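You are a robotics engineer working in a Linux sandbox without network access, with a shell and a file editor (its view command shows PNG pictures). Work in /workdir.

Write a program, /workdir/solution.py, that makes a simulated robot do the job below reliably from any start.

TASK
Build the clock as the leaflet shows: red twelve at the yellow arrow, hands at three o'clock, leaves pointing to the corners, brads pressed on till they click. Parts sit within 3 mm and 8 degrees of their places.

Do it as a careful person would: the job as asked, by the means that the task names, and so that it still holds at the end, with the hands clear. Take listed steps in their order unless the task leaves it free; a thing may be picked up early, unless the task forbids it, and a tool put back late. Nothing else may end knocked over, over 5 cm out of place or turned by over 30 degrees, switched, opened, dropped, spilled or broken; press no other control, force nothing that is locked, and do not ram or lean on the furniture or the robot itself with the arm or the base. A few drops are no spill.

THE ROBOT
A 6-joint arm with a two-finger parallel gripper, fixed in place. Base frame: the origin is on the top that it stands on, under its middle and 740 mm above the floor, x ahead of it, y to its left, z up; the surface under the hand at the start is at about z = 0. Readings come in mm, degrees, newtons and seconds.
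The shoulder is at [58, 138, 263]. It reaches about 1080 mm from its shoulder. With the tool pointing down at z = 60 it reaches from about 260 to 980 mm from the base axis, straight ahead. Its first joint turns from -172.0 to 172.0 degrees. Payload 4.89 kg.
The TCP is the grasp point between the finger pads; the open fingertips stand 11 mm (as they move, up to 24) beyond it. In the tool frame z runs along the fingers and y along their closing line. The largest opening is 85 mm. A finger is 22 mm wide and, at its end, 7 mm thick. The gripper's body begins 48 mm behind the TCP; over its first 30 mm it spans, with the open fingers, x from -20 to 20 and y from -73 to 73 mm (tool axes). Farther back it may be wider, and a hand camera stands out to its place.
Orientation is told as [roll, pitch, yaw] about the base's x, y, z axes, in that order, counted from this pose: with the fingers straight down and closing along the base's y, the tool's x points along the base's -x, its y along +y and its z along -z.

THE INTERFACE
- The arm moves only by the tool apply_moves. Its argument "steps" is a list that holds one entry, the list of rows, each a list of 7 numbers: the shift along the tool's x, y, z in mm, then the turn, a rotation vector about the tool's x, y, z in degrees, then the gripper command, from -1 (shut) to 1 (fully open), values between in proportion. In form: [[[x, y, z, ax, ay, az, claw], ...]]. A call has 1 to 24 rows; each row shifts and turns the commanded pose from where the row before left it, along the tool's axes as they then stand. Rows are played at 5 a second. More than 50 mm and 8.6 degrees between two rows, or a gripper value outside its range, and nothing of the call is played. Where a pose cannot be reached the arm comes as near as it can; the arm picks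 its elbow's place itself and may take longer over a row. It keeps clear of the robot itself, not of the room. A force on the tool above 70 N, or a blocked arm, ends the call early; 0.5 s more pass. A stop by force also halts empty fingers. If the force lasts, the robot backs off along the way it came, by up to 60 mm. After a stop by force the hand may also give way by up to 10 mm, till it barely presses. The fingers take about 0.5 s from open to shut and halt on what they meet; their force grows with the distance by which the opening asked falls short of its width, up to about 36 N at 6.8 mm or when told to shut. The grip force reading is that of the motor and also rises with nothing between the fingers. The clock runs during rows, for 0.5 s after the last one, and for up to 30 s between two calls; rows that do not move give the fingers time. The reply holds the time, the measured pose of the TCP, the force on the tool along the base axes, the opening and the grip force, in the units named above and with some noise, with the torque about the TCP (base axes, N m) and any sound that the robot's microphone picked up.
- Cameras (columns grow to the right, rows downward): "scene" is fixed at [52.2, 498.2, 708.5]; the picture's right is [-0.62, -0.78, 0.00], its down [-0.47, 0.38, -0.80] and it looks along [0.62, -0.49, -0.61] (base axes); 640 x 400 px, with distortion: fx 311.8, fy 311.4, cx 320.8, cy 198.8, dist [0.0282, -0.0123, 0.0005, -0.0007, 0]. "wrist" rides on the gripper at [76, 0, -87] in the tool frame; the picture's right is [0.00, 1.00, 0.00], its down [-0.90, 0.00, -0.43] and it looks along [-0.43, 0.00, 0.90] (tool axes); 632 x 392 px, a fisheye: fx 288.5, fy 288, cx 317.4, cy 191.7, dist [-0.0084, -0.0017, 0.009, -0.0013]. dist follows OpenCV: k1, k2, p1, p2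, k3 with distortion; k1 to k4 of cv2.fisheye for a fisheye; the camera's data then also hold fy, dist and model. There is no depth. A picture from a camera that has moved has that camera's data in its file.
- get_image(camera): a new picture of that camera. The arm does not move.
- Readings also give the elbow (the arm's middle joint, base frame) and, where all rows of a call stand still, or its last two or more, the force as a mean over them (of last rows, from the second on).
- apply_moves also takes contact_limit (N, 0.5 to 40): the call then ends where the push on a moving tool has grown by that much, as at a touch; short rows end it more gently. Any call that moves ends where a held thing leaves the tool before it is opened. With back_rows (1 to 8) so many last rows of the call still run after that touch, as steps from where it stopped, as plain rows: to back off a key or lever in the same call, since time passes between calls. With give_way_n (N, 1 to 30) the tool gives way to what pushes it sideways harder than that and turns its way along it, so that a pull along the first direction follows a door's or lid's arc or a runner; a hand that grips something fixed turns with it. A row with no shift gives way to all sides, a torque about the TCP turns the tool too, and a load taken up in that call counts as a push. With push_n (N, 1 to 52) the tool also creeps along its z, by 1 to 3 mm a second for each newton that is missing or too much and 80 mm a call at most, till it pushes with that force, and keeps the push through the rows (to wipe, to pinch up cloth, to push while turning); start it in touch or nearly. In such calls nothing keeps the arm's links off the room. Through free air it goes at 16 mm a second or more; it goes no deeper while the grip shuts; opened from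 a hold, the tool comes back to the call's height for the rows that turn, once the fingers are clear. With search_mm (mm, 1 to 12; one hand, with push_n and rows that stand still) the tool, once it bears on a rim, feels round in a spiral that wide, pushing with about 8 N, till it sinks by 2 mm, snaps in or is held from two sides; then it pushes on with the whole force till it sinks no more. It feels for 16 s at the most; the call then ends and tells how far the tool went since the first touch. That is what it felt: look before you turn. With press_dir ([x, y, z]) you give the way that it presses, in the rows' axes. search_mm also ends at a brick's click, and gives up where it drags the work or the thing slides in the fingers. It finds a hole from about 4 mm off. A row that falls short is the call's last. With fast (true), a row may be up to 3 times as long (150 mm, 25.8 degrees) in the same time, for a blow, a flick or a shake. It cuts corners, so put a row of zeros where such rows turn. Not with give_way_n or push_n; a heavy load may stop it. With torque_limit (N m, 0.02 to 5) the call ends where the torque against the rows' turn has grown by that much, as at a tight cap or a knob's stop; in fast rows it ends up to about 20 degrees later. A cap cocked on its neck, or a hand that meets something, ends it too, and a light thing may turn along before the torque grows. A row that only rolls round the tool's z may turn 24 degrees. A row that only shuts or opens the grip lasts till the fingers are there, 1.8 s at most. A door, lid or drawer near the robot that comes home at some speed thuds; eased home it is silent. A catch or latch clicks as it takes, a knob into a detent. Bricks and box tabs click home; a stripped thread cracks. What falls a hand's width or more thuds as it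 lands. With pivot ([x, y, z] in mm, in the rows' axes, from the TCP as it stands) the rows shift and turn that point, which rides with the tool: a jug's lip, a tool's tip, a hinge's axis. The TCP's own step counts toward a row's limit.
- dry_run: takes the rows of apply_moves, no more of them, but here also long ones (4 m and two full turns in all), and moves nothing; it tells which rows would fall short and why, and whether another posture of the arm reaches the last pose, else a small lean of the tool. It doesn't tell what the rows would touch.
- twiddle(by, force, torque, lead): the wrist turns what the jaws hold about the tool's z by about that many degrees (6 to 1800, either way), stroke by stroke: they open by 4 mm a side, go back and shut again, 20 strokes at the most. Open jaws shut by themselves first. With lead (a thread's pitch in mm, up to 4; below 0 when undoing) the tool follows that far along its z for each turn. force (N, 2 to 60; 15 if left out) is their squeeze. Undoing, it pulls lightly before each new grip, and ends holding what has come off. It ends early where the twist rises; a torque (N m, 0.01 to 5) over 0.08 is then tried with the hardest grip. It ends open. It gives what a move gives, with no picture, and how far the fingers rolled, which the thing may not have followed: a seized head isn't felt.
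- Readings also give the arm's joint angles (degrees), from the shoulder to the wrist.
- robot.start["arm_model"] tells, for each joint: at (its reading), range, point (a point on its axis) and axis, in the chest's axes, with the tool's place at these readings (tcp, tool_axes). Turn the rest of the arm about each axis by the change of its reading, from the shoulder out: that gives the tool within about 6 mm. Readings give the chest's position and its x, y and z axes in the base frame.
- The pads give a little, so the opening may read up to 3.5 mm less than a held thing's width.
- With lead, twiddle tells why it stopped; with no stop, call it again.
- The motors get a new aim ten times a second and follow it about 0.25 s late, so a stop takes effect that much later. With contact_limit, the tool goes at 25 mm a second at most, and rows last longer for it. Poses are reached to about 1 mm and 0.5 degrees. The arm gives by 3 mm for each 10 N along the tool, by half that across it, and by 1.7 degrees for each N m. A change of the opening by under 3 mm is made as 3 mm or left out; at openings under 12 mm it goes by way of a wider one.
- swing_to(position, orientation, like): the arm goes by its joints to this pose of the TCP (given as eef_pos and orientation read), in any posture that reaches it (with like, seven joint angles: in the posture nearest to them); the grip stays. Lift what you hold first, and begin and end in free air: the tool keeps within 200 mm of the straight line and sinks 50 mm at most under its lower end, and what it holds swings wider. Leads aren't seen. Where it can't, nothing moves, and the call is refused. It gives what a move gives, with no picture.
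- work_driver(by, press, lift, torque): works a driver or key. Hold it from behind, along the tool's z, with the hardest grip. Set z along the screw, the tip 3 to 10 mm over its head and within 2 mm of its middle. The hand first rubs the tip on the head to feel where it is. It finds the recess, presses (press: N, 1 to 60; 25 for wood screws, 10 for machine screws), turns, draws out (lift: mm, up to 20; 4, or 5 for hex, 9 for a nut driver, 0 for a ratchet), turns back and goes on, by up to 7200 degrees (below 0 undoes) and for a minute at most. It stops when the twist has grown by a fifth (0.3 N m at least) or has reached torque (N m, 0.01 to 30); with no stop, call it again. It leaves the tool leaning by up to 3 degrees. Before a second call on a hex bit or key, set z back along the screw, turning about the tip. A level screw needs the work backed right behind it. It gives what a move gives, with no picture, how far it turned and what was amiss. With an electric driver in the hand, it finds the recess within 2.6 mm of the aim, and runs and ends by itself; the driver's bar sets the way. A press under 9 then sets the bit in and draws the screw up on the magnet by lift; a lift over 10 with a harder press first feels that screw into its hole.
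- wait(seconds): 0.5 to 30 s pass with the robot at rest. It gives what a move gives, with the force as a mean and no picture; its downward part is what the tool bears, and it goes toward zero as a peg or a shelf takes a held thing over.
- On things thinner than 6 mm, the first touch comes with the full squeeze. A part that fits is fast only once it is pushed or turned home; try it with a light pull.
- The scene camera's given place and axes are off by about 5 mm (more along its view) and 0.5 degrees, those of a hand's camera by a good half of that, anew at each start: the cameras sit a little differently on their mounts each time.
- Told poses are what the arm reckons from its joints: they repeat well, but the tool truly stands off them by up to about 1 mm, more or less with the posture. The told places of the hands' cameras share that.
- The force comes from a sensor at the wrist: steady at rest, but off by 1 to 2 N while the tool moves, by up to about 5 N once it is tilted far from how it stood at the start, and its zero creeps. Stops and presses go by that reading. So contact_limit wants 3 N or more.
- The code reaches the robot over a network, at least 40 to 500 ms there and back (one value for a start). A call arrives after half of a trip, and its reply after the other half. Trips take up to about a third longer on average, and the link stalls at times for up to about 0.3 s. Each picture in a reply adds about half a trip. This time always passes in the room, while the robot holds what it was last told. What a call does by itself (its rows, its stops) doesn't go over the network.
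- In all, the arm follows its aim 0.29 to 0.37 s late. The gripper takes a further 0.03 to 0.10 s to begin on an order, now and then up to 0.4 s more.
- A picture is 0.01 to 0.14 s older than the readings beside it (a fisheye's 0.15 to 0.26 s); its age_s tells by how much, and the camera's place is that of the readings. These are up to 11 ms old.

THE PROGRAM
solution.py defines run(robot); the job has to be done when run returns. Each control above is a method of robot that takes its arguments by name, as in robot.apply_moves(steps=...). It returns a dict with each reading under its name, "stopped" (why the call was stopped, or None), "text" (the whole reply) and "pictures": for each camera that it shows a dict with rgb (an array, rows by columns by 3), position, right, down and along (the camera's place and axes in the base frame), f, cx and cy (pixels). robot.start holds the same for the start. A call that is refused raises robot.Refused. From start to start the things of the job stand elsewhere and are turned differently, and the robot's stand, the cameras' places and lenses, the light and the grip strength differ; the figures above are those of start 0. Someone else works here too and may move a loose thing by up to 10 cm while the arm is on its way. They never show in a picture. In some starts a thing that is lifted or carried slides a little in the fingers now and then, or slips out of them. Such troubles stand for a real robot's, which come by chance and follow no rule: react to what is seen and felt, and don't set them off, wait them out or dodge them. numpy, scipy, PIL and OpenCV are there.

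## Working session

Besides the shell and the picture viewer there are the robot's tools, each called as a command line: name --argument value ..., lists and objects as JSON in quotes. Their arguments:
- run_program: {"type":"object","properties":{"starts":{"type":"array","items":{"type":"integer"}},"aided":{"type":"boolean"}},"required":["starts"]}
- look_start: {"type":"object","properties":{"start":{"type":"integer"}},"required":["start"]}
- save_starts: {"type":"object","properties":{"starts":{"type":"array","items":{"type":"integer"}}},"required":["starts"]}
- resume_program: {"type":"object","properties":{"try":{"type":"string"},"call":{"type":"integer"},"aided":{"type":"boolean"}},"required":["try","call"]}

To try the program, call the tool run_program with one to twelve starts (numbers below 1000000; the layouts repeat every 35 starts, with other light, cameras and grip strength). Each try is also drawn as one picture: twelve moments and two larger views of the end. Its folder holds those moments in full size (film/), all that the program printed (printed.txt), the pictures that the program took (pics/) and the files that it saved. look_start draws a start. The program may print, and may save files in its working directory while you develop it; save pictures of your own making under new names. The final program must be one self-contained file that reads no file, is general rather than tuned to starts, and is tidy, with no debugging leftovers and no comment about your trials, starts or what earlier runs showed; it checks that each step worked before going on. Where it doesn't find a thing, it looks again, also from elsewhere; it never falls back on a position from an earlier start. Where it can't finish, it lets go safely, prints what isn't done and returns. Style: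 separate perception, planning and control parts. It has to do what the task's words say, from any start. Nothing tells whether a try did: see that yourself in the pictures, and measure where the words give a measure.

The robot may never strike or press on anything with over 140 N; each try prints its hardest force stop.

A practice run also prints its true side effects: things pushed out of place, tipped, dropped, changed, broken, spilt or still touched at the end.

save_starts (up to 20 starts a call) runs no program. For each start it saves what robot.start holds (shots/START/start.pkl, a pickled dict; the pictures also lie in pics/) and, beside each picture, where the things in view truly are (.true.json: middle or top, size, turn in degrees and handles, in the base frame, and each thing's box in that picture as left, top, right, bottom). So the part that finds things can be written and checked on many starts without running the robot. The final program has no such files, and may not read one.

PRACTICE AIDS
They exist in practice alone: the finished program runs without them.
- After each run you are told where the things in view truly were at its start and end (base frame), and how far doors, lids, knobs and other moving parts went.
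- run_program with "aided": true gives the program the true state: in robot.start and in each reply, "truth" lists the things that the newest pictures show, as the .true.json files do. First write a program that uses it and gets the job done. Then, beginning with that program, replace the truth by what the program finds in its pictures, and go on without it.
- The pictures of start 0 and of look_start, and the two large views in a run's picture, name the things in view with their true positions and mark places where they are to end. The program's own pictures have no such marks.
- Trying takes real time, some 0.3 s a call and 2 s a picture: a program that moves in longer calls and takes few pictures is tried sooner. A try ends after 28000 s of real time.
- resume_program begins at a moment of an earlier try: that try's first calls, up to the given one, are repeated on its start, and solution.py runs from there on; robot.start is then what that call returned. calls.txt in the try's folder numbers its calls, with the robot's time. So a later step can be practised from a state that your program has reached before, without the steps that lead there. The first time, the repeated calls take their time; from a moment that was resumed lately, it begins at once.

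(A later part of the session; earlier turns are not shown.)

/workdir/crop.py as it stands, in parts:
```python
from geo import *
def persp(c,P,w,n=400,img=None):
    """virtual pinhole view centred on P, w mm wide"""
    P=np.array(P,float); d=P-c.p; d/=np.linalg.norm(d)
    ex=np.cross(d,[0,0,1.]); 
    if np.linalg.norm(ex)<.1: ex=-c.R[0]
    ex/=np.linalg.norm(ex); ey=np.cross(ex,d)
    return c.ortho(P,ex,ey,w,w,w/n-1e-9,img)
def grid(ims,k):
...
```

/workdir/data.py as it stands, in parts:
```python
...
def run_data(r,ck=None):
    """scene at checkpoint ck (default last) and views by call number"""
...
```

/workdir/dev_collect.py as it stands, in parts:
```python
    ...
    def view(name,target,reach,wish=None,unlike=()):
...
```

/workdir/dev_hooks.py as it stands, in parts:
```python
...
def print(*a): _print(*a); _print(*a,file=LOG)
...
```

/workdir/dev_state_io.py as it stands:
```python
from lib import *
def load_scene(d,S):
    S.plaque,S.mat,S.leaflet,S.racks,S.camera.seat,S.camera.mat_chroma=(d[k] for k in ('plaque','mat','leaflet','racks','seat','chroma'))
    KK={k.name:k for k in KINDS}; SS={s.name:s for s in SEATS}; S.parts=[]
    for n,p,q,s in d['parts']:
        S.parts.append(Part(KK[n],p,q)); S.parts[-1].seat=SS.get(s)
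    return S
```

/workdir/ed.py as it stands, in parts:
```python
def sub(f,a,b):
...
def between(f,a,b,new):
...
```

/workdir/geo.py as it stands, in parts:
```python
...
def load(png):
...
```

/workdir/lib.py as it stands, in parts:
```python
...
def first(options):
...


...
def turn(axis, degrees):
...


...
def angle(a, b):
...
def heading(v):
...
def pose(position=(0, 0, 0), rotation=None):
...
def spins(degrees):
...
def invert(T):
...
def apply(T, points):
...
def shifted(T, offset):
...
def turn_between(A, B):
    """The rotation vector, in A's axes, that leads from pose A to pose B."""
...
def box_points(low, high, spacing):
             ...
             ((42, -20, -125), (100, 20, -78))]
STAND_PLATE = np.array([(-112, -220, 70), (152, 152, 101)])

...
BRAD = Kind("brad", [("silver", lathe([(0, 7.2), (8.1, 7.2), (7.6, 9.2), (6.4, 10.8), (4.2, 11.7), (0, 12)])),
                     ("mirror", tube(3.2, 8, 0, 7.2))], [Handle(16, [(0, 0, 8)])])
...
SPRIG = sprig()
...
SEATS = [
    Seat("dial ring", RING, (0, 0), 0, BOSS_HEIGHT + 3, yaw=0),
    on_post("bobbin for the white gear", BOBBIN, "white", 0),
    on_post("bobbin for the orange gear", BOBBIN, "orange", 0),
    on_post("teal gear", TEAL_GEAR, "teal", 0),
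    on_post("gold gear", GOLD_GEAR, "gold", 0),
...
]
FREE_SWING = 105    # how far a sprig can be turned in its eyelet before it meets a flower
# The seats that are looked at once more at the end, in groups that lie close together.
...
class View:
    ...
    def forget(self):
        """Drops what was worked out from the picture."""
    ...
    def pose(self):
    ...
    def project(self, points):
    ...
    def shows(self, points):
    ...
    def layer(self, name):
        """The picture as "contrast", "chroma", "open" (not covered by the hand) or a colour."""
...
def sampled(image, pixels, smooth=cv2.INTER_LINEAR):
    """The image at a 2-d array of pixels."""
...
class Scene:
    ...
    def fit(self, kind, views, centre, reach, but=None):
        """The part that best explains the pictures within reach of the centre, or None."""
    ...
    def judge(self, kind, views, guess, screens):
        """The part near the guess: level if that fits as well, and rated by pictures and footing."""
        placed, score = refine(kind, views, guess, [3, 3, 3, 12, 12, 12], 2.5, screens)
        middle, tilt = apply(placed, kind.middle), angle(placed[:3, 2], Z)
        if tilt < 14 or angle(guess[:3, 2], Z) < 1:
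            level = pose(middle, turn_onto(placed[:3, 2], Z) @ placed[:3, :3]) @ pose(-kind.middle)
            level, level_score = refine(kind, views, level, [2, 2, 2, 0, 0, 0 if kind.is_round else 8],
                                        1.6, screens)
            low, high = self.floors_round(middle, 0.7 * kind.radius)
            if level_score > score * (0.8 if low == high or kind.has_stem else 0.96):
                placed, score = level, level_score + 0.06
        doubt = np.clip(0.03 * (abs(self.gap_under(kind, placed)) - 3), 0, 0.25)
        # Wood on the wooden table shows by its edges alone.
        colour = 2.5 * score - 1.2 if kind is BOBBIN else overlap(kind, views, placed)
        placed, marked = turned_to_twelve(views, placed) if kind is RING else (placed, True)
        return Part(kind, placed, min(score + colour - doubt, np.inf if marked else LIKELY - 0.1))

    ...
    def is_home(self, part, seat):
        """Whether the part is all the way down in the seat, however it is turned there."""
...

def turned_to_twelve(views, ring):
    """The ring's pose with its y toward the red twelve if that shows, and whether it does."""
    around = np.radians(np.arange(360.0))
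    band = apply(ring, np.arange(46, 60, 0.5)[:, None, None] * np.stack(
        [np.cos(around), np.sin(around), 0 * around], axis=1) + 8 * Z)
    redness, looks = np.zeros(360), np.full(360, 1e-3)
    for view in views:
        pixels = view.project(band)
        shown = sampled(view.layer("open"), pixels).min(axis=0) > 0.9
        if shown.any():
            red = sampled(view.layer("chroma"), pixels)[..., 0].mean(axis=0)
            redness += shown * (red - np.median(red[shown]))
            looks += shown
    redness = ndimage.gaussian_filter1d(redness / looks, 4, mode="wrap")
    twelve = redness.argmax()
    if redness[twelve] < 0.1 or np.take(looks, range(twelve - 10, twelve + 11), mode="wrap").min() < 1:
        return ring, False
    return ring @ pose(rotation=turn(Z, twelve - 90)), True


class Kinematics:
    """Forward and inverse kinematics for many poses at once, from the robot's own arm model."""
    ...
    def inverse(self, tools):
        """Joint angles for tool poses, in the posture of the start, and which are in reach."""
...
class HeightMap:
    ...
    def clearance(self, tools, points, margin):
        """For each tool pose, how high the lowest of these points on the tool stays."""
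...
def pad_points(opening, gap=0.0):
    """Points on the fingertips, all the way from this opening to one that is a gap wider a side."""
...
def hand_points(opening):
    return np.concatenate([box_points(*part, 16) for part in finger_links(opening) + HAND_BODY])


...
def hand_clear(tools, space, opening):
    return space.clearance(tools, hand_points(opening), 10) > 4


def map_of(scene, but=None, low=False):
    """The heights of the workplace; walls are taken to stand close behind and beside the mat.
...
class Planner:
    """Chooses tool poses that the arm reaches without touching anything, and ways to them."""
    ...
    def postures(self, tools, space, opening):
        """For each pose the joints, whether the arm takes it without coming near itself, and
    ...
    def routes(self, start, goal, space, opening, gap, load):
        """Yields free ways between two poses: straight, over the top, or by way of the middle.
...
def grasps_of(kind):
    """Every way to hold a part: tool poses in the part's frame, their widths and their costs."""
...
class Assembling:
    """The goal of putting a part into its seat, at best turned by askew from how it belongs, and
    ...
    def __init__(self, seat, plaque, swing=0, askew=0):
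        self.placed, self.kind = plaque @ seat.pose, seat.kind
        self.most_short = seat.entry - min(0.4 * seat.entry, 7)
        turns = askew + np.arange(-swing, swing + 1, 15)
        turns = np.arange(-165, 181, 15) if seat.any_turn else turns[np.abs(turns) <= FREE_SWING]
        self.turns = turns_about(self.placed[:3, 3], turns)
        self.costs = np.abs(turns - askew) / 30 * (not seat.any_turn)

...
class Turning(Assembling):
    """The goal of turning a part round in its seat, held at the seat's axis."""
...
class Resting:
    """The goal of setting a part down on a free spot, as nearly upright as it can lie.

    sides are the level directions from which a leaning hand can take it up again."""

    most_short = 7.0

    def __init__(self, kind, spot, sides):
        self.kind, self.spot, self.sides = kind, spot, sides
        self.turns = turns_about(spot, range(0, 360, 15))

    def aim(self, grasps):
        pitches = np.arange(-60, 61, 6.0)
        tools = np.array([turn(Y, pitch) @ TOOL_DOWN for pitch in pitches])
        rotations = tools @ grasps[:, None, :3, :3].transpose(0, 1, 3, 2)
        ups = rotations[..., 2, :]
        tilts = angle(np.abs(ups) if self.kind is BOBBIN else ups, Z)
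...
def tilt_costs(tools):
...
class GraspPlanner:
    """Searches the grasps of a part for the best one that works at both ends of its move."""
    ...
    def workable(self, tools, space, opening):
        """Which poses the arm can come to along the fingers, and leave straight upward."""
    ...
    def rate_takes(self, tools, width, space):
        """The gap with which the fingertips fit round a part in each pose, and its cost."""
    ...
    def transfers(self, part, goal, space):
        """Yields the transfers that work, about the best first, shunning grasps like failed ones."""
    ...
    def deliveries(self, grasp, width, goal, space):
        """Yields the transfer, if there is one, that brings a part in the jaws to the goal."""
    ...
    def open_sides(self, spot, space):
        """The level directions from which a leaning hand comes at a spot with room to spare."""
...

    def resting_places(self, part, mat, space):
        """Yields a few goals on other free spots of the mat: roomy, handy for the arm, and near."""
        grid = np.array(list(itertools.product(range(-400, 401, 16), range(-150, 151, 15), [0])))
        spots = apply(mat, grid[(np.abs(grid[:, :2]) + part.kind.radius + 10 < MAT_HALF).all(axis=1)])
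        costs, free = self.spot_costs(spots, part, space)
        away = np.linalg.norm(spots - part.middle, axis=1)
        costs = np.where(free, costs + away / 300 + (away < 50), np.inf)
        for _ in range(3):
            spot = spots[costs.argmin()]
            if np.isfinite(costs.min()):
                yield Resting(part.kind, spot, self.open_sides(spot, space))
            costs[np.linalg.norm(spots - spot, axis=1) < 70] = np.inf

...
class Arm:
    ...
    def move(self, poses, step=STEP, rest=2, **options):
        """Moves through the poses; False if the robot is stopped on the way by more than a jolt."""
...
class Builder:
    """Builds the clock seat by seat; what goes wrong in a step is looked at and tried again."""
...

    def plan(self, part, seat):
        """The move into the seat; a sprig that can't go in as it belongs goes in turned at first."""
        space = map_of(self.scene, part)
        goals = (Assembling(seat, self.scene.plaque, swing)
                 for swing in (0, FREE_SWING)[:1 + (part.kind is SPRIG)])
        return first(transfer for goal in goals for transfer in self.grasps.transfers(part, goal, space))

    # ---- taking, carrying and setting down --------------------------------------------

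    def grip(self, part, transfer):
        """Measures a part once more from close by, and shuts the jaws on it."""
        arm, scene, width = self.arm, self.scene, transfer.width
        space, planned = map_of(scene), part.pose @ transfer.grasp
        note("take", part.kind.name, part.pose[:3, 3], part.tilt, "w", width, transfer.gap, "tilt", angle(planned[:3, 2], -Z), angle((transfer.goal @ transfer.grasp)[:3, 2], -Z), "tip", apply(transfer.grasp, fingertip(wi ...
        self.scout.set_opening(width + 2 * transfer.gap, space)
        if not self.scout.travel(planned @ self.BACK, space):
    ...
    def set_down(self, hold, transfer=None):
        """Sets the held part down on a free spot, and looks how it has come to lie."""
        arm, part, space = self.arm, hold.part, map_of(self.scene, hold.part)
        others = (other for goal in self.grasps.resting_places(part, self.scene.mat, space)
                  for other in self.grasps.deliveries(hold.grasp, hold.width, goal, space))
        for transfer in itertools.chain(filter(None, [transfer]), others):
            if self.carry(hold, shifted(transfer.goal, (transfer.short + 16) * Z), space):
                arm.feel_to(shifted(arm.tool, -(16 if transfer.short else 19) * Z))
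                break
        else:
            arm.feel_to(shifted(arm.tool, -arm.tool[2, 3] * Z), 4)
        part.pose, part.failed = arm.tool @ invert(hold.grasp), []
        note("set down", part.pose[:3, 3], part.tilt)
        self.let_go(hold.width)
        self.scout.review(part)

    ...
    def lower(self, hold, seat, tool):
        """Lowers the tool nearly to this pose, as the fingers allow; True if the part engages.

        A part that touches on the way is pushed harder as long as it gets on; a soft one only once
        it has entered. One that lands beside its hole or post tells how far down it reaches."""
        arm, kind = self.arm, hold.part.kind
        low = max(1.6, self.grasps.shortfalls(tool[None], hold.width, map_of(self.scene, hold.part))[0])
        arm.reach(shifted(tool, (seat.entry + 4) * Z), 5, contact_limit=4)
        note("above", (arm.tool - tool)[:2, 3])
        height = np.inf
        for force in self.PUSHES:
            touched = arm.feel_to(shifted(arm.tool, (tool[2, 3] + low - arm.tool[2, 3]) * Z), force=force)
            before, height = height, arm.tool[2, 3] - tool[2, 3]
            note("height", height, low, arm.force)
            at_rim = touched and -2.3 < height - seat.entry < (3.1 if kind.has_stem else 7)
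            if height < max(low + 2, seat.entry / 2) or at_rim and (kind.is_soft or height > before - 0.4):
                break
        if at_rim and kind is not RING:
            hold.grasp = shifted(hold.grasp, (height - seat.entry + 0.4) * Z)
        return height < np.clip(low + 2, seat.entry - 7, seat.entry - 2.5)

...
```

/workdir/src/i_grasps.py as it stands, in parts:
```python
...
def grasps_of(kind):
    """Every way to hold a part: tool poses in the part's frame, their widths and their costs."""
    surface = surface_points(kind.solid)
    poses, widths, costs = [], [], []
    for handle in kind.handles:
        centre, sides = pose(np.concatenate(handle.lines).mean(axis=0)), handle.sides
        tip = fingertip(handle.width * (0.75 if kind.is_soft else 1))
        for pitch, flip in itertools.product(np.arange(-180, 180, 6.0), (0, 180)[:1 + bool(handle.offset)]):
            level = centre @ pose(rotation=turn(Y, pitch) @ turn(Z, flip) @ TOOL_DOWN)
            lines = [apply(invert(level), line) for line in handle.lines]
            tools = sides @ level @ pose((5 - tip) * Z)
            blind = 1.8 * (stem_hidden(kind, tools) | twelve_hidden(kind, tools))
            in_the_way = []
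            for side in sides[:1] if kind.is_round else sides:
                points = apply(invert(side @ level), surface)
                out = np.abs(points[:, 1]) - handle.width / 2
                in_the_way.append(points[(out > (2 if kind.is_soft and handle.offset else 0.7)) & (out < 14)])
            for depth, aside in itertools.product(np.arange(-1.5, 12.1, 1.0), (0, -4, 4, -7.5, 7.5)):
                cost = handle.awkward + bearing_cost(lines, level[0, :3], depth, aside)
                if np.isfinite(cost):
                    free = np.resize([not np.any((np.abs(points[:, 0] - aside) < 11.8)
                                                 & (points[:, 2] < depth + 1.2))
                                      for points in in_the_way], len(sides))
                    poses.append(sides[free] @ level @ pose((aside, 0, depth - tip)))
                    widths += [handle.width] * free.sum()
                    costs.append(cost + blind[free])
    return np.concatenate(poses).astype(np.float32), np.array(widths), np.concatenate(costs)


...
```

View /workdir/v/a.png

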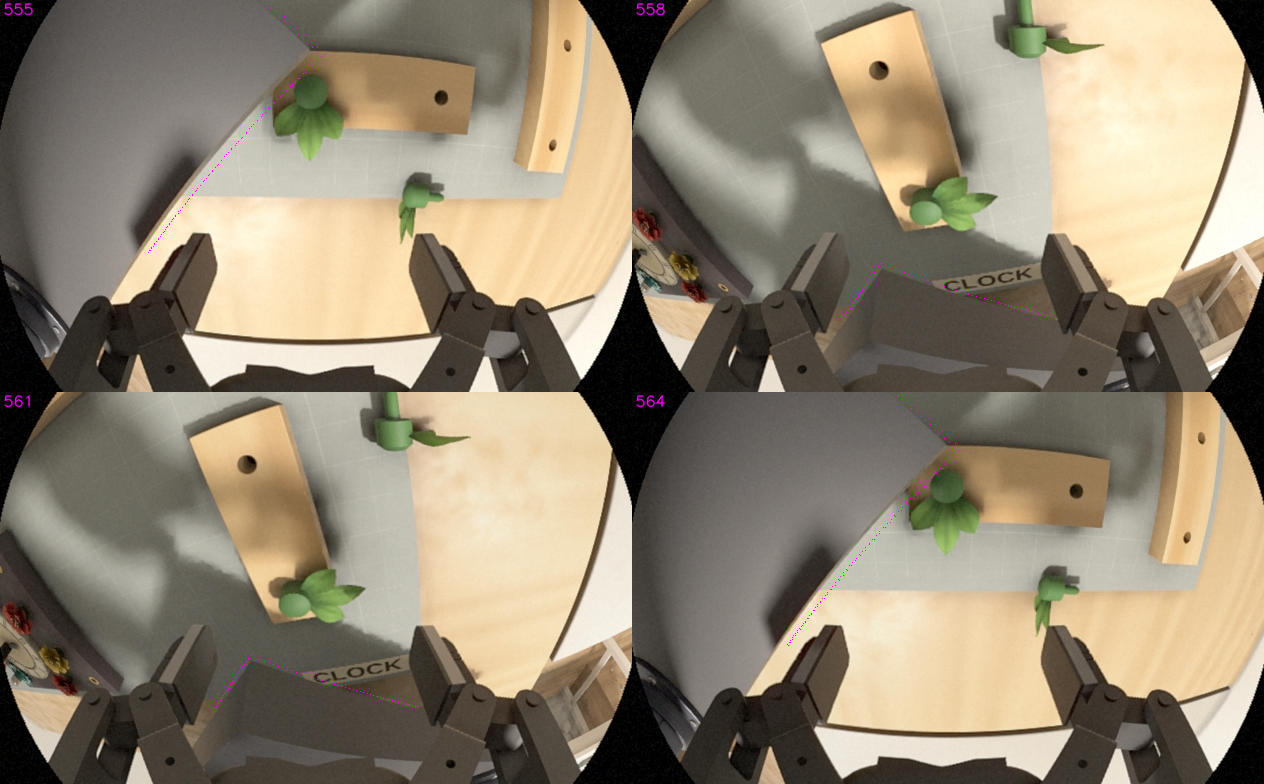

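```bash
cd /workdir && cat > t.py <<'E'
import json,glob,numpy as np
for s in range(35):
    T={}
    for f in glob.glob(f'shots/{s}/pics/*.true.json')+glob.glob(f'shots/{s}/*.true.json'):
        d=json.load(open(f)); d=d['things'] if isinstance(d,dict) else d
        for t in d: T[(t['name'],tuple(t.get('centre') or t.get('middle')))]=t
    out=[]
    for (n,c),t in T.items():
        dx=max(-112-c[0],0,c[0]-152); dy=max(-220-c[1],0,c[1]-152)
        if n.startswith('clock'): out.insert(0,f'plq {c[:2]} {t["yaw"]}')
        elif np.hypot(dx,dy)<75: out.append(f'{n.split()[1]} {c} t{t.get("tilt")}')
    print(s,*out)
E
python3 t.py
```

```text
0 plq (477.0, 88.0) -135.0
1 plq (442.0, 53.0) -135.0 leaf (173.0, -193.0, 26.0) t0
2 plq (442.0, 53.0) -135.0 leaf (173.0, -193.0, 26.0) t0 leaf (223.0, -243.0, 26.0) t0
3 plq (443.0, 61.0) -134.0 leaf (177.0, -187.0, 26.0) t0
4 plq (442.0, 53.0) -135.0 leaf (173.0, -193.0, 26.0) t0
5 plq (442.0, 53.0) -135.0 leaf (173.0, -193.0, 26.0) t0
6 plq (405.0, 60.0) 134.0 leaf (173.0, -193.0, 26.0) t0 leaf (223.0, -243.0, 26.0) t0
7 plq (442.0, 53.0) -135.0 leaf (173.0, -193.0, 26.0) t0
8 plq (477.0, 88.0) -135.0 leaf (209.0, -158.0, 26.0) t0
9 plq (513.0, 124.0) -135.0
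10 plq (450.0, -275.0) -180.0 leaf (86.0, -259.0, 26.0) t0
11 plq (477.0, 88.0) -135.0 leaf (209.0, -158.0, 26.0) t0
12 plq (442.0, 53.0) -135.0 leaf (173.0, -193.0, 26.0) t0
13 plq (442.0, 53.0) -135.0 leaf (173.0, -193.0, 26.0) t0
14 plq (442.0, 53.0) -135.0 leaf (173.0, -193.0, 26.0) t0
15 plq (449.0, 104.0) 138.0 leaf (173.0, -193.0, 26.0) t0
16 plq (442.0, 53.0) -135.0 leaf (173.0, -193.0, 26.0) t0
17 plq (442.0, 53.0) -135.0 leaf (173.0, -193.0, 26.0) t0
18 plq (513.0, 124.0) -135.0
19 plq (513.0, 124.0) -135.0
20 plq (442.0, 53.0) -135.0 leaf (173.0, -193.0, 26.0) t0 leaf (210.0, -258.0, 20.0) t67
21 plq (396.0, 8.0) -135.0 leaf (128.0, -238.0, 26.0) t0
22 plq (442.0, 53.0) -135.0 leaf (173.0, -193.0, 26.0) t0
23 plq (450.0, -275.0) -180.0 leaf (86.0, -259.0, 26.0) t0
24 plq (446.0, -265.0) -179.0 leaf (82.0, -255.0, 26.0) t0
25 plq (513.0, 124.0) -135.0
26 plq (450.0, -275.0) 180.0 leaf (86.0, -259.0, 26.0) t0
27 plq (510.0, 128.0) -135.0
28 plq (442.0, 53.0) -135.0 leaf (173.0, -193.0, 26.0) t0
29 plq (400.0, 57.0) -43.0 leaf (173.0, -193.0, 26.0) t0
30 plq (477.0, 88.0) -135.0 leaf (209.0, -158.0, 26.0) t0
31 plq (450.0, -275.0) 180.0
32 plq (444.0, 63.0) -134.0 leaf (178.0, -186.0, 26.0) t0
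33 plq (442.0, 53.0) -135.0 leaf (173.0, -193.0, 26.0) t0 leaf (223.0, -243.0, 26.0) t0
34 plq (450.0, -275.0) -180.0 leaf (86.0, -259.0, 26.0) t0
```

```bash
cd /workdir && cat > t.py <<'E'
import lib; lib.note=lambda *a:None
from data import *
import collections
S,V=run_data('046_start21',550); P=Planner(Kinematics(V.C[550]['start'])); G=GraspPlanner(P)
part=[p for p in S.parts if p.kind is SPRIG and p.tilt<5][0]
space=map_of(S,part); gs,ws,cs=grasps_of(SPRIG)
lib.STAND_PLATE[0,1]+=30; lib.STAND_PLATE[1,0]-=30; low=map_of(S,part)
tools=(part.pose@gs).astype(float); ok=np.isfinite(tilt_costs(tools))
for w in sorted(set(ws)):
    k=np.flatnonzero(ok&(ws==w))
    if not len(k): continue
    gaps,c=G.rate_takes(tools[k],w,low); k2=k[np.isfinite(c)]; T=tools[k2]
    if not len(k2): print(w,len(k),0); continue
    hc=hand_clear(T,space,w+5); wk=G.workable(T,space,w+5)
    under=[]
    for t in T[wk]:
        p=apply(t,pad_points(w,2.5)); d=np.minimum(152-p[:,0],p[:,1]+220); under.append((round(d.max()),round(d[p[:,2]>60].max(initial=-99)),round(d[p[:,2]>36].max(initial=-99))))
    print(round(w),len(k),len(k2),'hand',hc.sum(),'work',wk.sum(), sorted(collections.Counter((round(angle(t[:3,2],-Z)),round(heading(t[:3,2]))) for t in T[wk]).items())[:22]); print(sorted(under)[::max(1,len(under)//14)])
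E
OMP_NUM_THREADS=1 python3 t.py
```

```text
16 222 72 hand 0 work 0 []
[]
40 676 116 hand 2 work 2 [((18, 93), 2)]
[(-3, -11, -4), (-3, -11, -4)]
43 1456 344 hand 8 work 6 [((30, 107), 2), ((48, 107), 1), ((54, 107), 1), ((60, 107), 2)]
[(4, -17, 4), (5, -19, 5), (5, -7, 5), (5, -7, 5), (6, -15, 6), (6, -12, 6)]
44 2196 592 hand 12 work 12 [((42, 121), 2), ((48, 121), 4), ((54, 121), 3), ((60, 121), 3)]
[(7, -11, 7), (8, -10, 8), (8, -7, 8), (8, -6, 8), (9, -9, 9), (9, -8, 9), (9, -5, 9), (9, -5, 9), (10, -4, 10), (10, -4, 10), (10, -3, 10), (10, -3, 10)]
```

```bash
cd /workdir && cat > t.py <<'E'
import lib; lib.note=lambda *a:None
from data import *
import collections
S,V=run_data('046_start21',550); P=Planner(Kinematics(V.C[550]['start'])); G=GraspPlanner(P)
part=[p for p in S.parts if p.kind is SPRIG and p.tilt<5][0]; P0=part.pose.copy(); print(P0)
gs,ws,cs=grasps_of(SPRIG)
def count(space):
    tools=(part.pose@gs).astype(float); ok=np.isfinite(tilt_costs(tools)); n=0
    for w in sorted(set(ws)):
        k=np.flatnonzero(ok&(ws==w))
        if not len(k): continue
        gaps,c=G.rate_takes(tools[k],w,space); k2=k[np.isfinite(c)]
        if len(k2): n+=G.workable(tools[k2],space,w+2*gaps[np.isfinite(c)].max()).sum()
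    return int(n)
for name,pad,m in (('now',0,10),('plate0',2,10),('m7',0,7),('both',2,7)):
    lib.STAND_PLATE[0,1]=-220+pad; lib.STAND_PLATE[1,0]=152-pad; space=map_of(S,part)
    lib.hand_clear=lambda t,s,o: s.clearance(t,hand_points(o),m)>4
    rng=np.random.default_rng(0); r=[]
    for i in range(24):
        part.pose=pose(P0[:3,3]+rng.normal(0,1.2,3),turn(Z,rng.normal(0,2))@P0[:3,:3]); r.append(count(space))
    print(name,r)
E
OMP_NUM_THREADS=1 python3 t.py
```

```text
[[  -0.7    -0.71    0.    137.02]
 [   0.71   -0.7    -0.   -228.78]
 [   0.     -0.      1.     26.57]
 [   0.      0.      0.      1.  ]]
now [4, 0, 2, 0, 2, 0, 0, 0, 0, 0, 0, 2, 0, 0, 0, 10, 2, 2, 6, 0, 1, 0, 0, 4]
plate0 [4, 2, 2, 0, 2, 0, 0, 0, 0, 0, 2, 2, 0, 0, 0, 11, 2, 2, 10, 0, 1, 0, 0, 4]
m7 [4, 2, 2, 0, 4, 0, 0, 0, 4, 4, 0, 8, 1, 0, 0, 12, 8, 6, 8, 0, 1, 0, 0, 4]
both [10, 10, 8, 2, 8, 0, 2, 2, 4, 4, 8, 10, 2, 0, 2, 30, 12, 12, 30, 2, 7, 4, 2, 10]
```

```bash
cd /workdir && python3 - <<'E'
import pickle,glob
for r in ('009_start56','009_start69','009_start46','009_start41','009_start50','009_start64'):
    o,M,T,st=pickle.load(open(f'runs/{r}/shots.pkl','rb'))
    print(r,[(t['centre'],t['yaw']) for t in T if t['name'].startswith(('clock','green'))])
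E
sed -i 's/(0, -4, 4, -7.5, 7.5))/(0, -2, 2, -4, 4, -7.5, 7.5))/' src/i_grasps.py && ./build.sh && sed -i "s/for name,pad,m in .*/for name,pad,m in (('plate0',2,10),('both',2,7)):/" t.py && time OMP_NUM_THREADS=1 python3 t.py
```

```text
009_start56 [([396.0, 9.0, 35.0], -135.0), ([128.0, -237.0, 26.0], 135.0), ([134.0, -334.0, 16.0], 170.0)]
009_start69 [([450.0, -275.0, 35.0], -180.0)]
009_start46 [([477.0, 88.0, 35.0], -135.0), ([209.0, -158.0, 26.0], 135.0), ([258.0, -207.0, 26.0], 135.0)]
009_start41 [([405.0, 60.0, 35.0], 134.0), ([173.0, -193.0, 26.0], 135.0), ([223.0, -243.0, 26.0], 135.0)]
009_start50 [([449.0, 104.0, 35.0], 138.0), ([173.0, -193.0, 26.0], 135.0), ([179.0, -313.0, 14.0], -122.0)]
009_start64 [([400.0, 57.0, 35.0], -43.0), ([173.0, -193.0, 26.0], 135.0), ([218.0, -270.0, 13.0], 58.0)]
[[  -0.7    -0.71    0.    137.02]
 [   0.71   -0.7    -0.   -228.78]
 [   0.     -0.      1.     26.57]
 [   0.      0.      0.      1.  ]]
plate0 [7, 8, 2, 0, 6, 0, 0, 0, 2, 6, 2, 14, 4, 0, 0, 25, 17, 8, 22, 0, 1, 2, 0, 6]
both [29, 28, 14, 2, 20, 2, 6, 6, 14, 22, 14, 38, 12, 0, 2, 68, 45, 30, 60, 8, 10, 14, 2, 22]
real	0m8.753s
user	0m8.527s
sys	0m0.132s
```

```bash
cd /workdir && python3 - <<'E'
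from ed import *
sub('src/b_hand.py','STAND_PLATE = np.array([(-112, -220, 70), (152, 152, 101)])','STAND_PLATE = np.array([(-112, -218, 70), (150, 152, 101)])')
sub('src/h_space.py','box_points(*part, 16) for part in finger_links','box_points(*part, 13) for part in finger_links')
sub('src/h_space.py','hand_points(opening), 10) > 4','hand_points(opening), 7) > 4')
sub('src/c_parts.py','FREE_SWING = 105 ','FREE_SWING = 120 ')
sub('src/i_grasps.py','''        turns = askew + np.arange(-swing, swing + 1, 15)
''','''        turns = askew + 15 * np.arange(-(swing // 15), swing // 15 + 1)
''')
between('src/n_builder.py','''    def plan(self, part, seat):''','''    # ---- taking''','''    def plan(self, part, seat):
        """The move into the seat. A sprig that can't go in as it belongs goes in turned at first,
        and then less so with every move."""
        scene, space, swings = self.scene, map_of(self.scene, part), [0]
        if part.kind is SPRIG:
            askew = abs(scene.askew(part, seat)) if scene.is_home(part, seat) else FREE_SWING
            swings += [askew - 15] * int(askew > 30)
        return first(transfer for swing in swings for transfer in
                     self.grasps.transfers(part, Assembling(seat, scene.plaque, swing), space))

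''')
sub('src/n_builder.py','''        height = np.inf
        for force in self.PUSHES:''','''        height, engaged = np.inf, np.clip(low + 2, seat.entry - 7, seat.entry - 2.5)
        for force in self.PUSHES:''')
sub('src/n_builder.py','''            if height < max(low + 2, seat.entry / 2) or at_rim and (kind.is_soft or height > before - 0.4):
                break''','''            stuck = at_rim and (kind.is_soft or height > before - 0.4)
            if stuck or height < min(engaged, max(low + 2, seat.entry / 2)):
                break''')
sub('src/n_builder.py','''        return height < np.clip(low + 2, seat.entry - 7, seat.entry - 2.5)''','''        return height < engaged''')
E
cat ed.py; sed -n '/def plan/,/taking/p' src/n_builder.py; grep -n "def box_points" -A8 src/a_geometry.py; ./build.sh
cat > t.py <<'E'
import lib; lib.note=lambda *a:None
from data import *
import sys
class Sc: pass
for run,ck in (('046_start21',644),):
    S,V=run_data(run,ck); sc=Sc(); sc.arm=None; sc.scene=S; sc.planner=Planner(Kinematics(V.C[ck]['start'])); B=Builder(sc); G=B.grasps
    part=[p for p in S.parts if p.kind is SPRIG and p.seat is None][0]; seat=SEATS[-1]; home=S.plaque@seat.pose
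    t=B.plan(part,seat); print('rack',t and (t.width,turn_between(home,t.goal)[2]))
    for a in (118,105,94,75,60,45,30,15,-15,-45,-75,-105):
        part.pose=home@pose(rotation=turn(Z,a)); t0=time.time(); t=B.plan(part,seat); u=first(G.transfers(part,Turning(seat,S.plaque),map_of(S,part)))
        print(a,t and (round(t.width),round(turn_between(home,t.goal)[2]),round(angle((t.goal@t.grasp)[:3,2],-Z)),round(t.short,1)),'turn',u and round(u.width),round(time.time()-t0,1))
E
OMP_NUM_THREADS=1 python3 t.py
```

```text
def sub(f,a,b):
    f='src/'+f if not f.startswith(('src/','dev')) else f
    s=open(f).read(); assert s.count(a)==1,(f,s.count(a),a); open(f,'w').write(s.replace(a,b))
def between(f,a,b,new):
    f='src/'+f if not f.startswith(('src/','dev')) else f
    s=open(f).read(); i=s.index(a); j=s.index(b,i) if b else len(s); open(f,'w').write(s[:i]+new+s[j:])
    def plan(self, part, seat):
        """The move into the seat. A sprig that can't go in as it belongs goes in turned at first,
        and then less so with every move."""
        scene, space, swings = self.scene, map_of(self.scene, part), [0]
        if part.kind is SPRIG:
            askew = abs(scene.askew(part, seat)) if scene.is_home(part, seat) else FREE_SWING
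            swings += [askew - 15] * int(askew > 30)
        return first(transfer for swing in swings for transfer in
                     self.grasps.transfers(part, Assembling(seat, scene.plaque, swing), space))

    # ---- taking, carrying and setting down --------------------------------------------
144:def box_points(low, high, spacing):
145-    ticks = [np.linspace(a, b, 2 + int((b - a) / spacing)) for a, b in zip(low, high)]
146-    points = np.stack(np.meshgrid(*ticks), axis=-1).reshape(-1, 3)
147-    return points[(np.isclose(points, low) | np.isclose(points, high)).any(axis=1)]
148-
149-
150-def hidden_behind(triangles, eye, points, slack=0.6):
151-    """Which points have one of the triangles between them and the eye."""
152-    a, b, c = (triangles[:, k] - eye for k in range(3))
rack (np.float64(40.11975168407981), np.float64(104.9999821892068))
118 (43, 90, 24, np.float64(0.0)) turn None 1.6
105 (44, 60, 24, np.float64(0.0)) turn None 2.4
94 (44, 60, 24, np.float64(0.0)) turn None 2.1
75 (43, 0, 24, np.float64(0.0)) turn None 1.7
60 (40, 0, 24, np.float64(0.0)) turn None 2.1
45 (40, 0, 24, np.float64(0.0)) turn None 1.3
30 (40, 0, 24, np.float64(0.0)) turn None 1.2
15 (40, 0, 24, np.float64(0.0)) turn None 1.2
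-15 (44, 0, 54, np.float64(0.0)) turn None 1.5
-45 (44, 0, 54, np.float64(0.0)) turn None 2.4
-75 (44, -45, 24, np.float64(0.0)) turn None 2.9
-105 (44, -60, 24, np.float64(0.0)) turn None 1.9
```

```bash
cd /workdir && cat > t.py <<'E'
import lib; lib.note=lambda *a:None
from data import *
import sys
class Sc: pass
run,ck='046_start21',644
S,V=run_data(run,ck); P=Planner(Kinematics(V.C[ck]['start'])); G=GraspPlanner(P)
part=[p for p in S.parts if p.kind is SPRIG and p.seat is None][0]; seat=SEATS[-1]; home=S.plaque@seat.pose
for n,w in ((659,40.12),(751,44.44)):
    tool=V[n].tool; H=shifted(home@pose(rotation=turn(Z,106)),(24 if n==659 else 33)*Z); grasp=invert(H)@tool; space=map_of(S,part)
    print(tool[:3,3],angle(tool[:3,2],-Z),P.postures(tool[None],space,32),P.kinematics.limits.T)
    for goal in G.resting_places(part,S.mat,space):
        for t in G.deliveries(grasp,w,goal,space):
            g=shifted(t.goal,(t.short+16)*Z)@grasp
            print(goal.spot,P.kinematics.inverse(g[None])[0],len(list(P.routes(tool,g,space,32,9,apply(invert(grasp),SPRIG.corners)))))
    for h in (75,95,115,140,175,215,335): print(h,P.postures(shifted(tool,(h-tool[2,3])*Z)[None],space,32))
E
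OMP_NUM_THREADS=1 python3 t.py
```

```text
[273.8 -29.4  78. ] 17.9024314745818 (array([[-39.57,  -2.37, 155.49, 135.86,  94.82, -14.2 ]]), array([ True]), array([ True])) [[-170.  -95.    2.  -66. -170. -175.]
 [ 170.  112.  164.  273.  170.  175.]]
75 (array([[-39.57,  -1.49, 155.68, 136.92,  94.82, -14.2 ]]), array([ True]), array([ True]))
95 (array([[-39.57,  -7.06, 154.34, 130.02,  94.82, -14.2 ]]), array([ True]), array([ True]))
115 (array([[-39.57, -11.96, 152.76, 123.54,  94.82, -14.2 ]]), array([ True]), array([ True]))
140 (array([[-39.57, -17.15, 150.51, 116.09,  94.82, -14.2 ]]), array([ True]), array([ True]))
175 (array([[-39.57, -22.84, 146.92, 106.82,  94.82, -14.2 ]]), array([ True]), array([ True]))
215 (array([[-39.57, -27.43, 142.36,  97.67,  94.82, -14.2 ]]), array([ True]), array([ True]))
335 (array([[-39.57, -33.01, 126.58,  76.3 ,  94.82, -14.2 ]]), array([ True]), array([ True]))
[273.5 -25.9  76.8] 18.10026699045764 (array([[-31.82,  -0.76, 155.77, 140.05, 100.31, -33.49]]), array([ True]), array([ True])) [[-170.  -95.    2.  -66. -170. -175.]
 [ 170.  112.  164.  273.  170.  175.]]
75 (array([[-31.82,  -0.22, 155.88, 140.69, 100.31, -33.49]]), array([ True]), array([ True]))
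95 (array([[-31.82,  -5.91, 154.59, 133.72, 100.31, -33.49]]), array([ True]), array([ True]))
115 (array([[-31.82, -10.94, 153.06, 127.16, 100.31, -33.49]]), array([ True]), array([ True]))
140 (array([[-31.82, -16.3 , 150.86, 119.6 , 100.31, -33.49]]), array([ True]), array([ True]))
175 (array([[-31.82, -22.19, 147.33, 110.18, 100.31, -33.49]]), array([ True]), array([ True]))
215 (array([[-31.82, -26.97, 142.82, 100.88, 100.31, -33.49]]), array([ True]), array([ True]))
335 (array([[-31.82, -32.9 , 127.14,  79.27, 100.31, -33.49]]), array([ True]), array([ True]))
```

```bash
cd /workdir && sed -n 1,135p src/d_sight.py; grep -n "^def \|^class " src/d_sight.py; sed -n '/^def overlap/,/^def /p' src/d_sight.py
```

```text
# ======================================================================================
# Perception: pictures of the hand camera, and fitting shapes to them.
# ======================================================================================

class Camera:
    """What has been learnt about the hand camera: its true seat and how it renders the mat."""

    def __init__(self):
        self.seat = np.eye(4)
        self.mat_chroma = np.zeros(2, np.float32)


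class View:
    """One picture, with the tool's pose and opening when it was taken."""

    def __init__(self, camera, picture, tool, opening):
        axes = np.array([picture["right"], picture["down"], picture["along"]], float).T
        self.told = pose(picture["position"], Rotation.from_matrix(axes).as_matrix())
        self.camera, self.tool, self.opening, self.rgb = camera, tool, opening, picture["rgb"]
        self.focal = np.array([picture["f"], picture["fy"]])
        self.centre = np.array([picture["cx"], picture["cy"]])
        self.distortion = np.array(picture["dist"])
        self.fingers = apply(tool, hand_triangles(opening))
        self.forget()

    def forget(self):
        """Drops what was worked out from the picture."""
        self._layers = {}

    @property
    def pose(self):
        return self.told @ self.camera.seat

    @property
    def eye(self):
        return self.pose[:3, 3]

    def lens(self, points):
        """The pixels of points that are given in the camera's axes."""
        radius = np.hypot(points[..., 0], points[..., 1]) + 1e-9
        off_axis = np.arctan2(radius, points[..., 2])
        bent = off_axis * np.polyval([*self.distortion[::-1], 1], off_axis ** 2)
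        return points[..., :2] * (bent / radius)[..., None] * self.focal + self.centre

    def project(self, points):
        return self.lens(apply(invert(self.pose), points))

    def in_frame(self, pixels):
        size = np.array(self.rgb.shape[1::-1])
        return (((pixels > 3) & (pixels < size - 4)).all(axis=-1)
                & (np.linalg.norm(pixels - self.centre, axis=-1) < 0.485 * size[0]))

    def shows(self, points):
        points = np.atleast_2d(points)
        return self.in_frame(self.project(points)) & ~hidden_behind(self.fingers, self.eye, points)

    def layer(self, name):
        """The picture as "contrast", "chroma", "open" (not covered by the hand) or a colour."""
        if name not in self._layers:
            make = {"contrast": self._contrast, "chroma": self._chroma, "open": self._open}
            self._layers[name] = make[name]() if name in make else self._likeness(*COLOURS[name])
        return self._layers[name]

    def _contrast(self):
        red, green, blue = np.moveaxis(self.rgb.astype(np.float32), 2, 0)
        return np.dstack([blurred((red + green + blue) / 3, 0.5), blurred(red - green, 0.8),
                          blurred((red + green) / 2 - blue, 0.8)])

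    def _chroma(self):
        red, green, blue = np.moveaxis(np.log(blurred(self.rgb.astype(np.float32), 0.8) + 6), 2, 0)
        lightness = (red + green + blue) / 3
        usual = np.percentile(lightness[:len(lightness) * 2 // 3:4, ::4], 60)
        return np.dstack([red - green, green - blue, lightness - usual])

    def _open(self):
        rows, columns = np.indices(self.rgb.shape[:2])
        mask = self.in_frame(np.dstack([columns, rows])).astype(np.float32)
        for part in hand_boxes(self.opening):
            outline = self.project(apply(self.tool, box_points(*part, 8)))
            cv2.fillConvexPoly(mask, cv2.convexHull(outline.round().astype(np.int32)), 0)
        return mask

    def _likeness(self, chroma, along, across, lightness):
        layer, hue = self.layer("chroma"), unit(chroma).astype(np.float32)
        off = layer[..., :2] - self.camera.mat_chroma - np.float32(chroma)
        spread = (off @ hue / along) ** 2 + (off @ (hue[::-1] * np.float32((1, -1))) / across) ** 2
        inside = np.minimum(layer[..., 2] - lightness[0], lightness[1] - layer[..., 2])
        return np.clip(0.5 + inside / 0.4, 0, 1) / (1 + spread ** 3)


def blurred(image, sigma):
    return cv2.GaussianBlur(image, (0, 0), sigma)


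def sampled(image, pixels, smooth=cv2.INTER_LINEAR):
    """The image at a 2-d array of pixels."""
    return cv2.remap(image, pixels.astype(np.float32), None, smooth,
                     borderMode=cv2.BORDER_REPLICATE)


def edge_profiles(shape, colours, view, placed, screens, reach):
    """Looks across each visible edge of a shape, placed in the camera's axes, for a contrast.

    Gives the edge points, their pixels, normals and weights, and for each of them the offsets
    and strengths of the contrasts found, or None if nothing of the shape shows."""
    index, contour = shape.visible_edges(np.linalg.inv(placed)[:3, 3])
    pixels = view.lens(apply(placed, shape.points[index]))
    seen = view.in_frame(pixels) & ~hidden_behind(
        np.concatenate([view.fingers, *screens]), view.eye,
        apply(view.pose @ placed, shape.points[index]))
    if not seen.any():
        return None
    index, contour, pixels = index[seen], contour[seen], pixels[seen]
    points = shape.points[index]
    along, inward = (10 * (view.lens(apply(placed, points + 0.1 * direction[index])) - pixels)
                     for direction in (shape.tangents, shape.inward))
    weights = np.minimum(np.linalg.norm(along, axis=1) * shape.lengths[index] / 3, 1)
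    along = unit(along)
    normals = along[:, ::-1] * (1, -1)
    normals *= np.where(np.sum(normals * inward, axis=1) > 0, -1, 1)[:, None]
    offsets = np.arange(-np.ceil(reach) - 2, np.ceil(reach) + 2.1, 0.5)
    lines = pixels[:, None] + offsets[:, None] * normals[:, None]
    profile = sum(sampled(view.layer("contrast"), lines + k * along[:, None], cv2.INTER_CUBIC)
                  for k in (-1, 0, 1)) / 3
    slope = np.linalg.norm(profile[:, 4:-2] - profile[:, 2:-4], axis=2)
    before, here, after = slope[:, :-2], slope[:, 1:-1], slope[:, 2:]
    peak = (here > before) & (here >= after)
    exact = offsets[4:-4] + 0.25 * peak * (before - after) / np.minimum(before - 2 * here + after, -1e-6)
    strength = peak * (here ** 2 / (here ** 2 + 3.0 ** 2)) ** 2
    for colour in set(colours):
        own = (np.array(colours) == colour)[shape.piece[index]]
        if own.any():
            likeness = sampled(view.layer(colour), lines[own])
            inside, outside = likeness[:, :-8], likeness[:, 8:] * (colour != "wood")
            strength[own] *= np.where(contour[own, None], (0.15 + 0.85 * inside) * (1 - 0.6 * outside),
5:class Camera:
13:class View:
91:def blurred(image, sigma):
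95:def sampled(image, pixels, smooth=cv2.INTER_LINEAR):
101:def edge_profiles(shape, colours, view, placed, screens, reach):
140:def align(shape, views, place, freedom, widths, colours=(), screens=()):
178:def refine(kind, views, guess, freedom, reach=2.5, screens=(), frame=None, squash=np.eye(4)):
199:def stem_end(view, placed):
216:def overlap(kind, views, placed):
241:def edge_field(contrast, sigma):
249:def fields_at(view, pixels, colours, sigma):
258:def edge_channels(along, inward, contour):
266:def match_table(kind, view, centre, rotations, reach):
306:def search(kind, views, centre, reach, rotations, floors, count):
339:def misturn(kind, A, B):
346:def all_rotations(kind):
353:class Plan:
401:def settle(shape, views, guess, freedom, widths, colours=(), screens=()):
def overlap(kind, views, placed):
    """How well the colours of a part in this pose cover those in the pictures, from 0 to 1."""
    colours = sorted(set(kind.colours) - {"mirror"})
    paint = np.array([1 + (colours + ["mirror"]).index(colour) for colour in kind.colours])[kind.shape.owner]
    triangles = apply(placed, kind.shape.triangles)
    common, either = np.zeros(len(colours)), np.full(len(colours), 30.0)
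    for view in views:
        middle = apply(placed, kind.middle)
        half = int(1.35 * kind.radius * view.focal[0] / np.linalg.norm(middle - view.eye))
        corner = view.project(middle).round() - half
        corners = (16 * (view.project(triangles) - corner)).astype(np.int32)
        canvas = np.zeros((2 * half + 1,) * 2, np.uint8)
        for k in np.argsort(-np.linalg.norm(triangles.mean(axis=1) - view.eye, axis=1)):
            cv2.fillConvexPoly(canvas, corners[k], int(paint[k]), shift=4)
        pixels = corner + np.dstack(np.indices(canvas.shape)[::-1])
        near = ndimage.distance_transform_edt(canvas == 0) < 8 * half / kind.radius
        counted = near * (canvas <= len(colours)) * sampled(view.layer("open"), pixels)
        for k, colour in enumerate(colours):
            drawn, seen = counted * (canvas == k + 1), counted * sampled(view.layer(colour), pixels)
            common[k] += np.minimum(drawn, seen).sum()
            either[k] += np.maximum(drawn, seen).sum()
    weights = np.sqrt(either)
    return weights @ (common / either) / weights.sum()


def edge_field(contrast, sigma):
```

```bash
cd /workdir && cat > t.py <<'E'
import lib; lib.note=lambda *a:None
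from data import *
def depth(view,middle):
    spots=middle+box_points((-3,-3,3),(3,3,3),1)
    around=spins(range(0,360,30))[:,:3,0]
    light=sampled(view.layer('chroma'),view.project(spots[:,None]+np.vstack([around[::3],5.6*around])))[...,2]
    return np.max(light[:,4:].min(axis=1)-light[:,:4].mean(axis=1))
print(len(box_points((-3,-3,3),(3,3,3),1)))
for r in ('046_start15','046_start17','046_start19','046_start21','040_start12','040_start14','040_start11','046_start20'):
    S,V=run_data(r); cks=sorted(V.C); S,_=run_data(r,cks[0]); out=[]
    end=[k for k in cks if V.C[k]['name']=='blue flower' or V.C[k]['name']=='end'][0]
    b0=[k for k in cks if V.C[k]['name']=='brad of the teal gear'][0]
    for n in V.numbers:
        if n>end or n<25: continue
        ck=max([k for k in cks if k<=n],default=cks[0]); 
        if cks[0]<n<b0: continue
        B=[p for nme,p,q,s in V.C[ck]['parts'] if nme=='brad' and s is None]
        v=V[n]
        if v.opening<18: continue
        for T in B:
            m=apply(T,BRAD.middle); d=np.linalg.norm(m-v.eye)
            if d<270 and v.shows(m)[0] and angle(m-v.eye,-Z)<55: out.append((round(float(depth(v,m)),2),n,int(d)))
        v.forget()
    print(r,len(out),sorted(out)[::-1][:12])
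E
OMP_NUM_THREADS=1 python3 t.py
```

```text
128
046_start15 68 [(1.23, 493, 163), (1.09, 488, 142), (1.09, 485, 140), (1.06, 402, 200), (1.03, 466, 185), (1.0, 413, 173), (0.8, 478, 159), (0.14, 297, 157), (0.07, 297, 160), (0.05, 451, 160), (0.05, 334, 223), (0.02, 919, 195)]
046_start17 41 [(0.17, 316, 154), (0.12, 376, 153), (0.1, 290, 152), (0.08, 402, 151), (0.07, 316, 198), (0.06, 316, 172), (0.06, 290, 149), (0.05, 376, 164), (0.02, 70, 221), (0.01, 357, 236), (0.01, 290, 161), (0.0, 357, 257)]
046_start19 55 [(0.18, 324, 161), (0.04, 385, 161), (0.01, 448, 251), (0.01, 408, 252), (0.01, 339, 213), (0.0, 56, 251), (-0.01, 419, 142), (-0.02, 428, 140), (-0.02, 25, 252), (-0.03, 365, 220), (-0.03, 351, 161), (-0.03, 298, 161)]
046_start21 35 [(0.12, 393, 154), (0.02, 340, 163), (0.02, 340, 154), (0.01, 354, 238), (0.0, 366, 155), (-0.01, 52, 257), (-0.02, 328, 208), (-0.02, 28, 233), (-0.03, 328, 247), (-0.03, 312, 223), (-0.04, 340, 141), (-0.04, 70, 257)]
040_start12 47 [(0.09, 459, 156), (0.08, 361, 155), (-0.0, 361, 149), (-0.01, 376, 243), (-0.01, 73, 225), (-0.02, 447, 244), (-0.02, 52, 258), (-0.03, 376, 203), (-0.04, 388, 233), (-0.05, 67, 240), (-0.06, 334, 154), (-0.08, 49, 248)]
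040_start14 60 [(0.13, 82, 219), (0.12, 82, 148), (0.07, 288, 161), (0.05, 52, 247), (0.03, 362, 250), (0.03, 85, 184), (0.02, 82, 183), (0.01, 49, 238), (0.0, 402, 248), (-0.0, 340, 157), (-0.02, 359, 218), (-0.02, 328, 211)]
040_start11 38 [(0.21, 49, 259), (0.14, 333, 175), (0.12, 333, 162), (0.11, 359, 159), (0.11, 333, 159), (0.09, 305, 171), (0.09, 305, 159), (0.09, 70, 225), (0.07, 373, 232), (0.07, 333, 140), (0.07, 70, 236), (0.06, 347, 241)]
046_start20 64 [(0.7, 330, 147), (0.14, 409, 165), (0.07, 366, 160), (0.06, 291, 161), (0.01, 333, 169), (-0.0, 387, 225), (-0.0, 354, 239), (-0.01, 383, 242), (-0.02, 470, 265), (-0.03, 291, 198), (-0.03, 49, 248), (-0.04, 427, 249)]
```

```bash
cd /workdir && python3 - <<'E'
from ed import *
sub('src/e_scene.py','''        # Wood on the wooden table''','''        if kind is BRAD and abs(placed[2, 2]) > 0.7:
            doubt += 0.6 * (bore_shows(views, apply(placed, kind.middle)) != (placed[2, 2] < 0))
        # Wood on the wooden table''')
sub('src/e_scene.py','''def turned_to_twelve(views, ring):''','''def bore_shows(views, middle):
    """Whether the brad at this place turns up its underside: a dark hole in a bright face."""
    around = spins(range(0, 360, 30))[:, :3, 0]
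    probes = (middle + box_points((-3, -3, 3), (3, 3, 3), 1))[:, None] + np.vstack([around, 5.6 * around])
    lights = [sampled(view.layer("chroma"), view.project(probes))[..., 2] for view in views]
    return np.mean([np.max(light[:, 12:].min(axis=1) - light[:, :12].mean(axis=1))
                    for light in lights]) > 0.45


def turned_to_twelve(views, ring):''')
sub('src/i_grasps.py','''    most_short = 7.0

    def __init__(self, kind, spot, sides):
        self.kind, self.spot, self.sides = kind, spot, sides''','''    def __init__(self, kind, spot, sides, most_short):
        self.kind, self.spot, self.sides, self.most_short = kind, spot, sides, most_short''')
sub('src/i_grasps.py','def resting_places(self, part, mat, space):','def resting_places(self, part, mat, space, most_short=7):')
sub('src/i_grasps.py','self.open_sides(spot, space))','self.open_sides(spot, space), most_short)')
sub('src/n_builder.py','''        others = (other for goal in self.grasps.resting_places(part, self.scene.mat, space)''','''        others = (other for goal in self.grasps.resting_places(part, self.scene.mat, space, 16)''')
E
./build.sh; cat > t.py <<'E'
import lib; lib.note=lambda *a:None
from data import *
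S,V=run_data('046_start15',474)
p=[p for p in S.parts if p.kind is BRAD and p.seat is None][0]
for ns in ((485,488),(478,),(493,),(334,337),(402,413)):
    f=S.fit(BRAD,[V[n] for n in ns],p.middle,11,p); print(ns,f.middle,f.tilt,f.quality)
f=S.fit(BRAD,[V[n] for n in (485,488)],p.middle,11,p); p.pose=f.pose
P=Planner(Kinematics(V.C[474]['start'])); G=GraspPlanner(P); space=map_of(S,p)
for g in G.resting_places(p,S.mat,space):
    t=first(G.transfers(p,g,space)); print(t and (angle((p.pose@t.grasp)[:3,2],-Z),angle(t.goal[:3,2],Z),t.short))
E
OMP_NUM_THREADS=1 python3 t.py; grep -n -A14 "== #.* audit" runs/046_start19/log.txt | cut -c1-150 | grep -A3 -B3 "dial ring"; grep -B3 -A22 "brad of the hands t=" runs/046_start19/log.txt | cut -c1-150
```

```text
(485, 488) [527.07  86.04  37.46] 0.00016205964238021514 0.6313672335759889
(478,) [532.2   94.47  22.2 ] 51.479172587129156 1.0863892465569565
(493,) [528.37  75.62  23.11] 56.943291507257776 1.064764648745073
(334, 337) [526.81  85.92  37.08] 0.00016205964238021514 0.6751661771593306
(402, 413) [527.03  86.06  37.18] 0.00016205964238021514 0.4111170325661345
(np.float64(0.00016205964238021514), np.float64(0.00011459347208369784), np.float64(0.0))
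(np.float64(0.00016205964238021514), np.float64(0.00011459347208369784), np.float64(0.0))
(np.float64(0.00016205964238021514), np.float64(0.00011459665254114654), np.float64(0.0))
345:== #615 audit t=872 cpu=148
346-    622 plaque 0.82 [-0.19  0.24  0.19]
347-    622 on seat 0.78 [ 2.8  -0.65 -1.15] [-0.69 -1.32 -1.01]
348-    622 audit dial ring T:[-2.2  0.   1.4] yaw+2.0 tilt 0/1
349-    622 on seat 0.77 [ 0.19 -0.32 -2.47] [-0.01 -0.01 -1.26]
350-    622 audit minute hand T:[-0.5  0.4  2.4] yaw-0.7 tilt 3/0
351-    622 on seat 0.84 [-0.1  -0.42 -1.09] [ 0.01 -0.01 -1.18]
--
368:== #636 audit t=906 cpu=153
369-    642 plaque 0.78 [ 0.13 -0.09  0.2 ]
370-    642 on seat 0.91 [ 0.62  0.84 -1.58] [ 2.08  0.24 -0.01]
371-    642 audit dial ring T:[-0.3 -1.3  2. ] yaw+1.1 tilt 0/2
372-    642 on seat 0.95 [-0.33  0.59 -1.98] [-0.01 -0.01 -1.89]
373-    642 audit minute hand T:[-0.2 -0.1  2. ] yaw-0.0 tilt 3/0
374-    642 on seat 0.95 [-0.38 -0.1  -0.64] [ 0.01 -0.01 -0.68]
    408 seated T:none T:none
   #413 {'push_n': 15} [573.1, 188.3, 90.1] F [-4.2, -0.9, 13.7] op 0.0 17.2 {'heard': 'snap'}
    413 press 15 -1.24
== #415 brad of the hands t=590 cpu=115
brad of the hands: there is no way to grip the part
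    428 take brad [577.53  42.19   7.26] 0.0 w 16 5.5 tilt 0.0 0.01 tip [ 5.3 -5.3  2.5] short 0.0
    432 measure 0.97 [-0.06 -0.03 -0.34] 0.0
    432 measured [-0.83  0.43  0.74] [ 0.  0. -0.] T:none
    436 grip 15.7 27.6 [-0.29 -0.58  0.54]
    440 plaque 0.86 [-0.07  0.02  0.06]
    443 plaque 0.84 [0.23 0.11 0.22]
    443 before T:none
    443 in hand 0.4 0.37 [1.99 0.09 0.  ] 0.0 [0.1  0.08 3.  ] [0.   0.49 0.  ]
    443 after  T:none
    444 above [0.05 0.25]
    445 height 2.17 1.6 [0.  0.1 0.7]
    448 plaque 0.85 [ 0.01 -0.2  -0.32]
    448 on seat 1.06 [ 0.01  0.2  -0.49] [   0.02   -0.01 -179.98]
    448 seated T:none T:none
    453 press 15 1.27
   #454 {'push_n': 28} [514.1, 124.2, 92.8] F [-4.2, -0.7, 27.8] op 0.0 16.6 {'heard': 'snap'}
    454 press 28 0.27
== #456 blue flower t=647 cpu=121
    463 take blue flower [539.17 -82.31  16.89] 51.3 w 35 5.5 tilt 12.5 47.99 tip [3.34 0.   8.99] short 0.03
    467 measure 1.06 [-0.05  0.08 -0.42] 1.24
    467 gap -1.7
```

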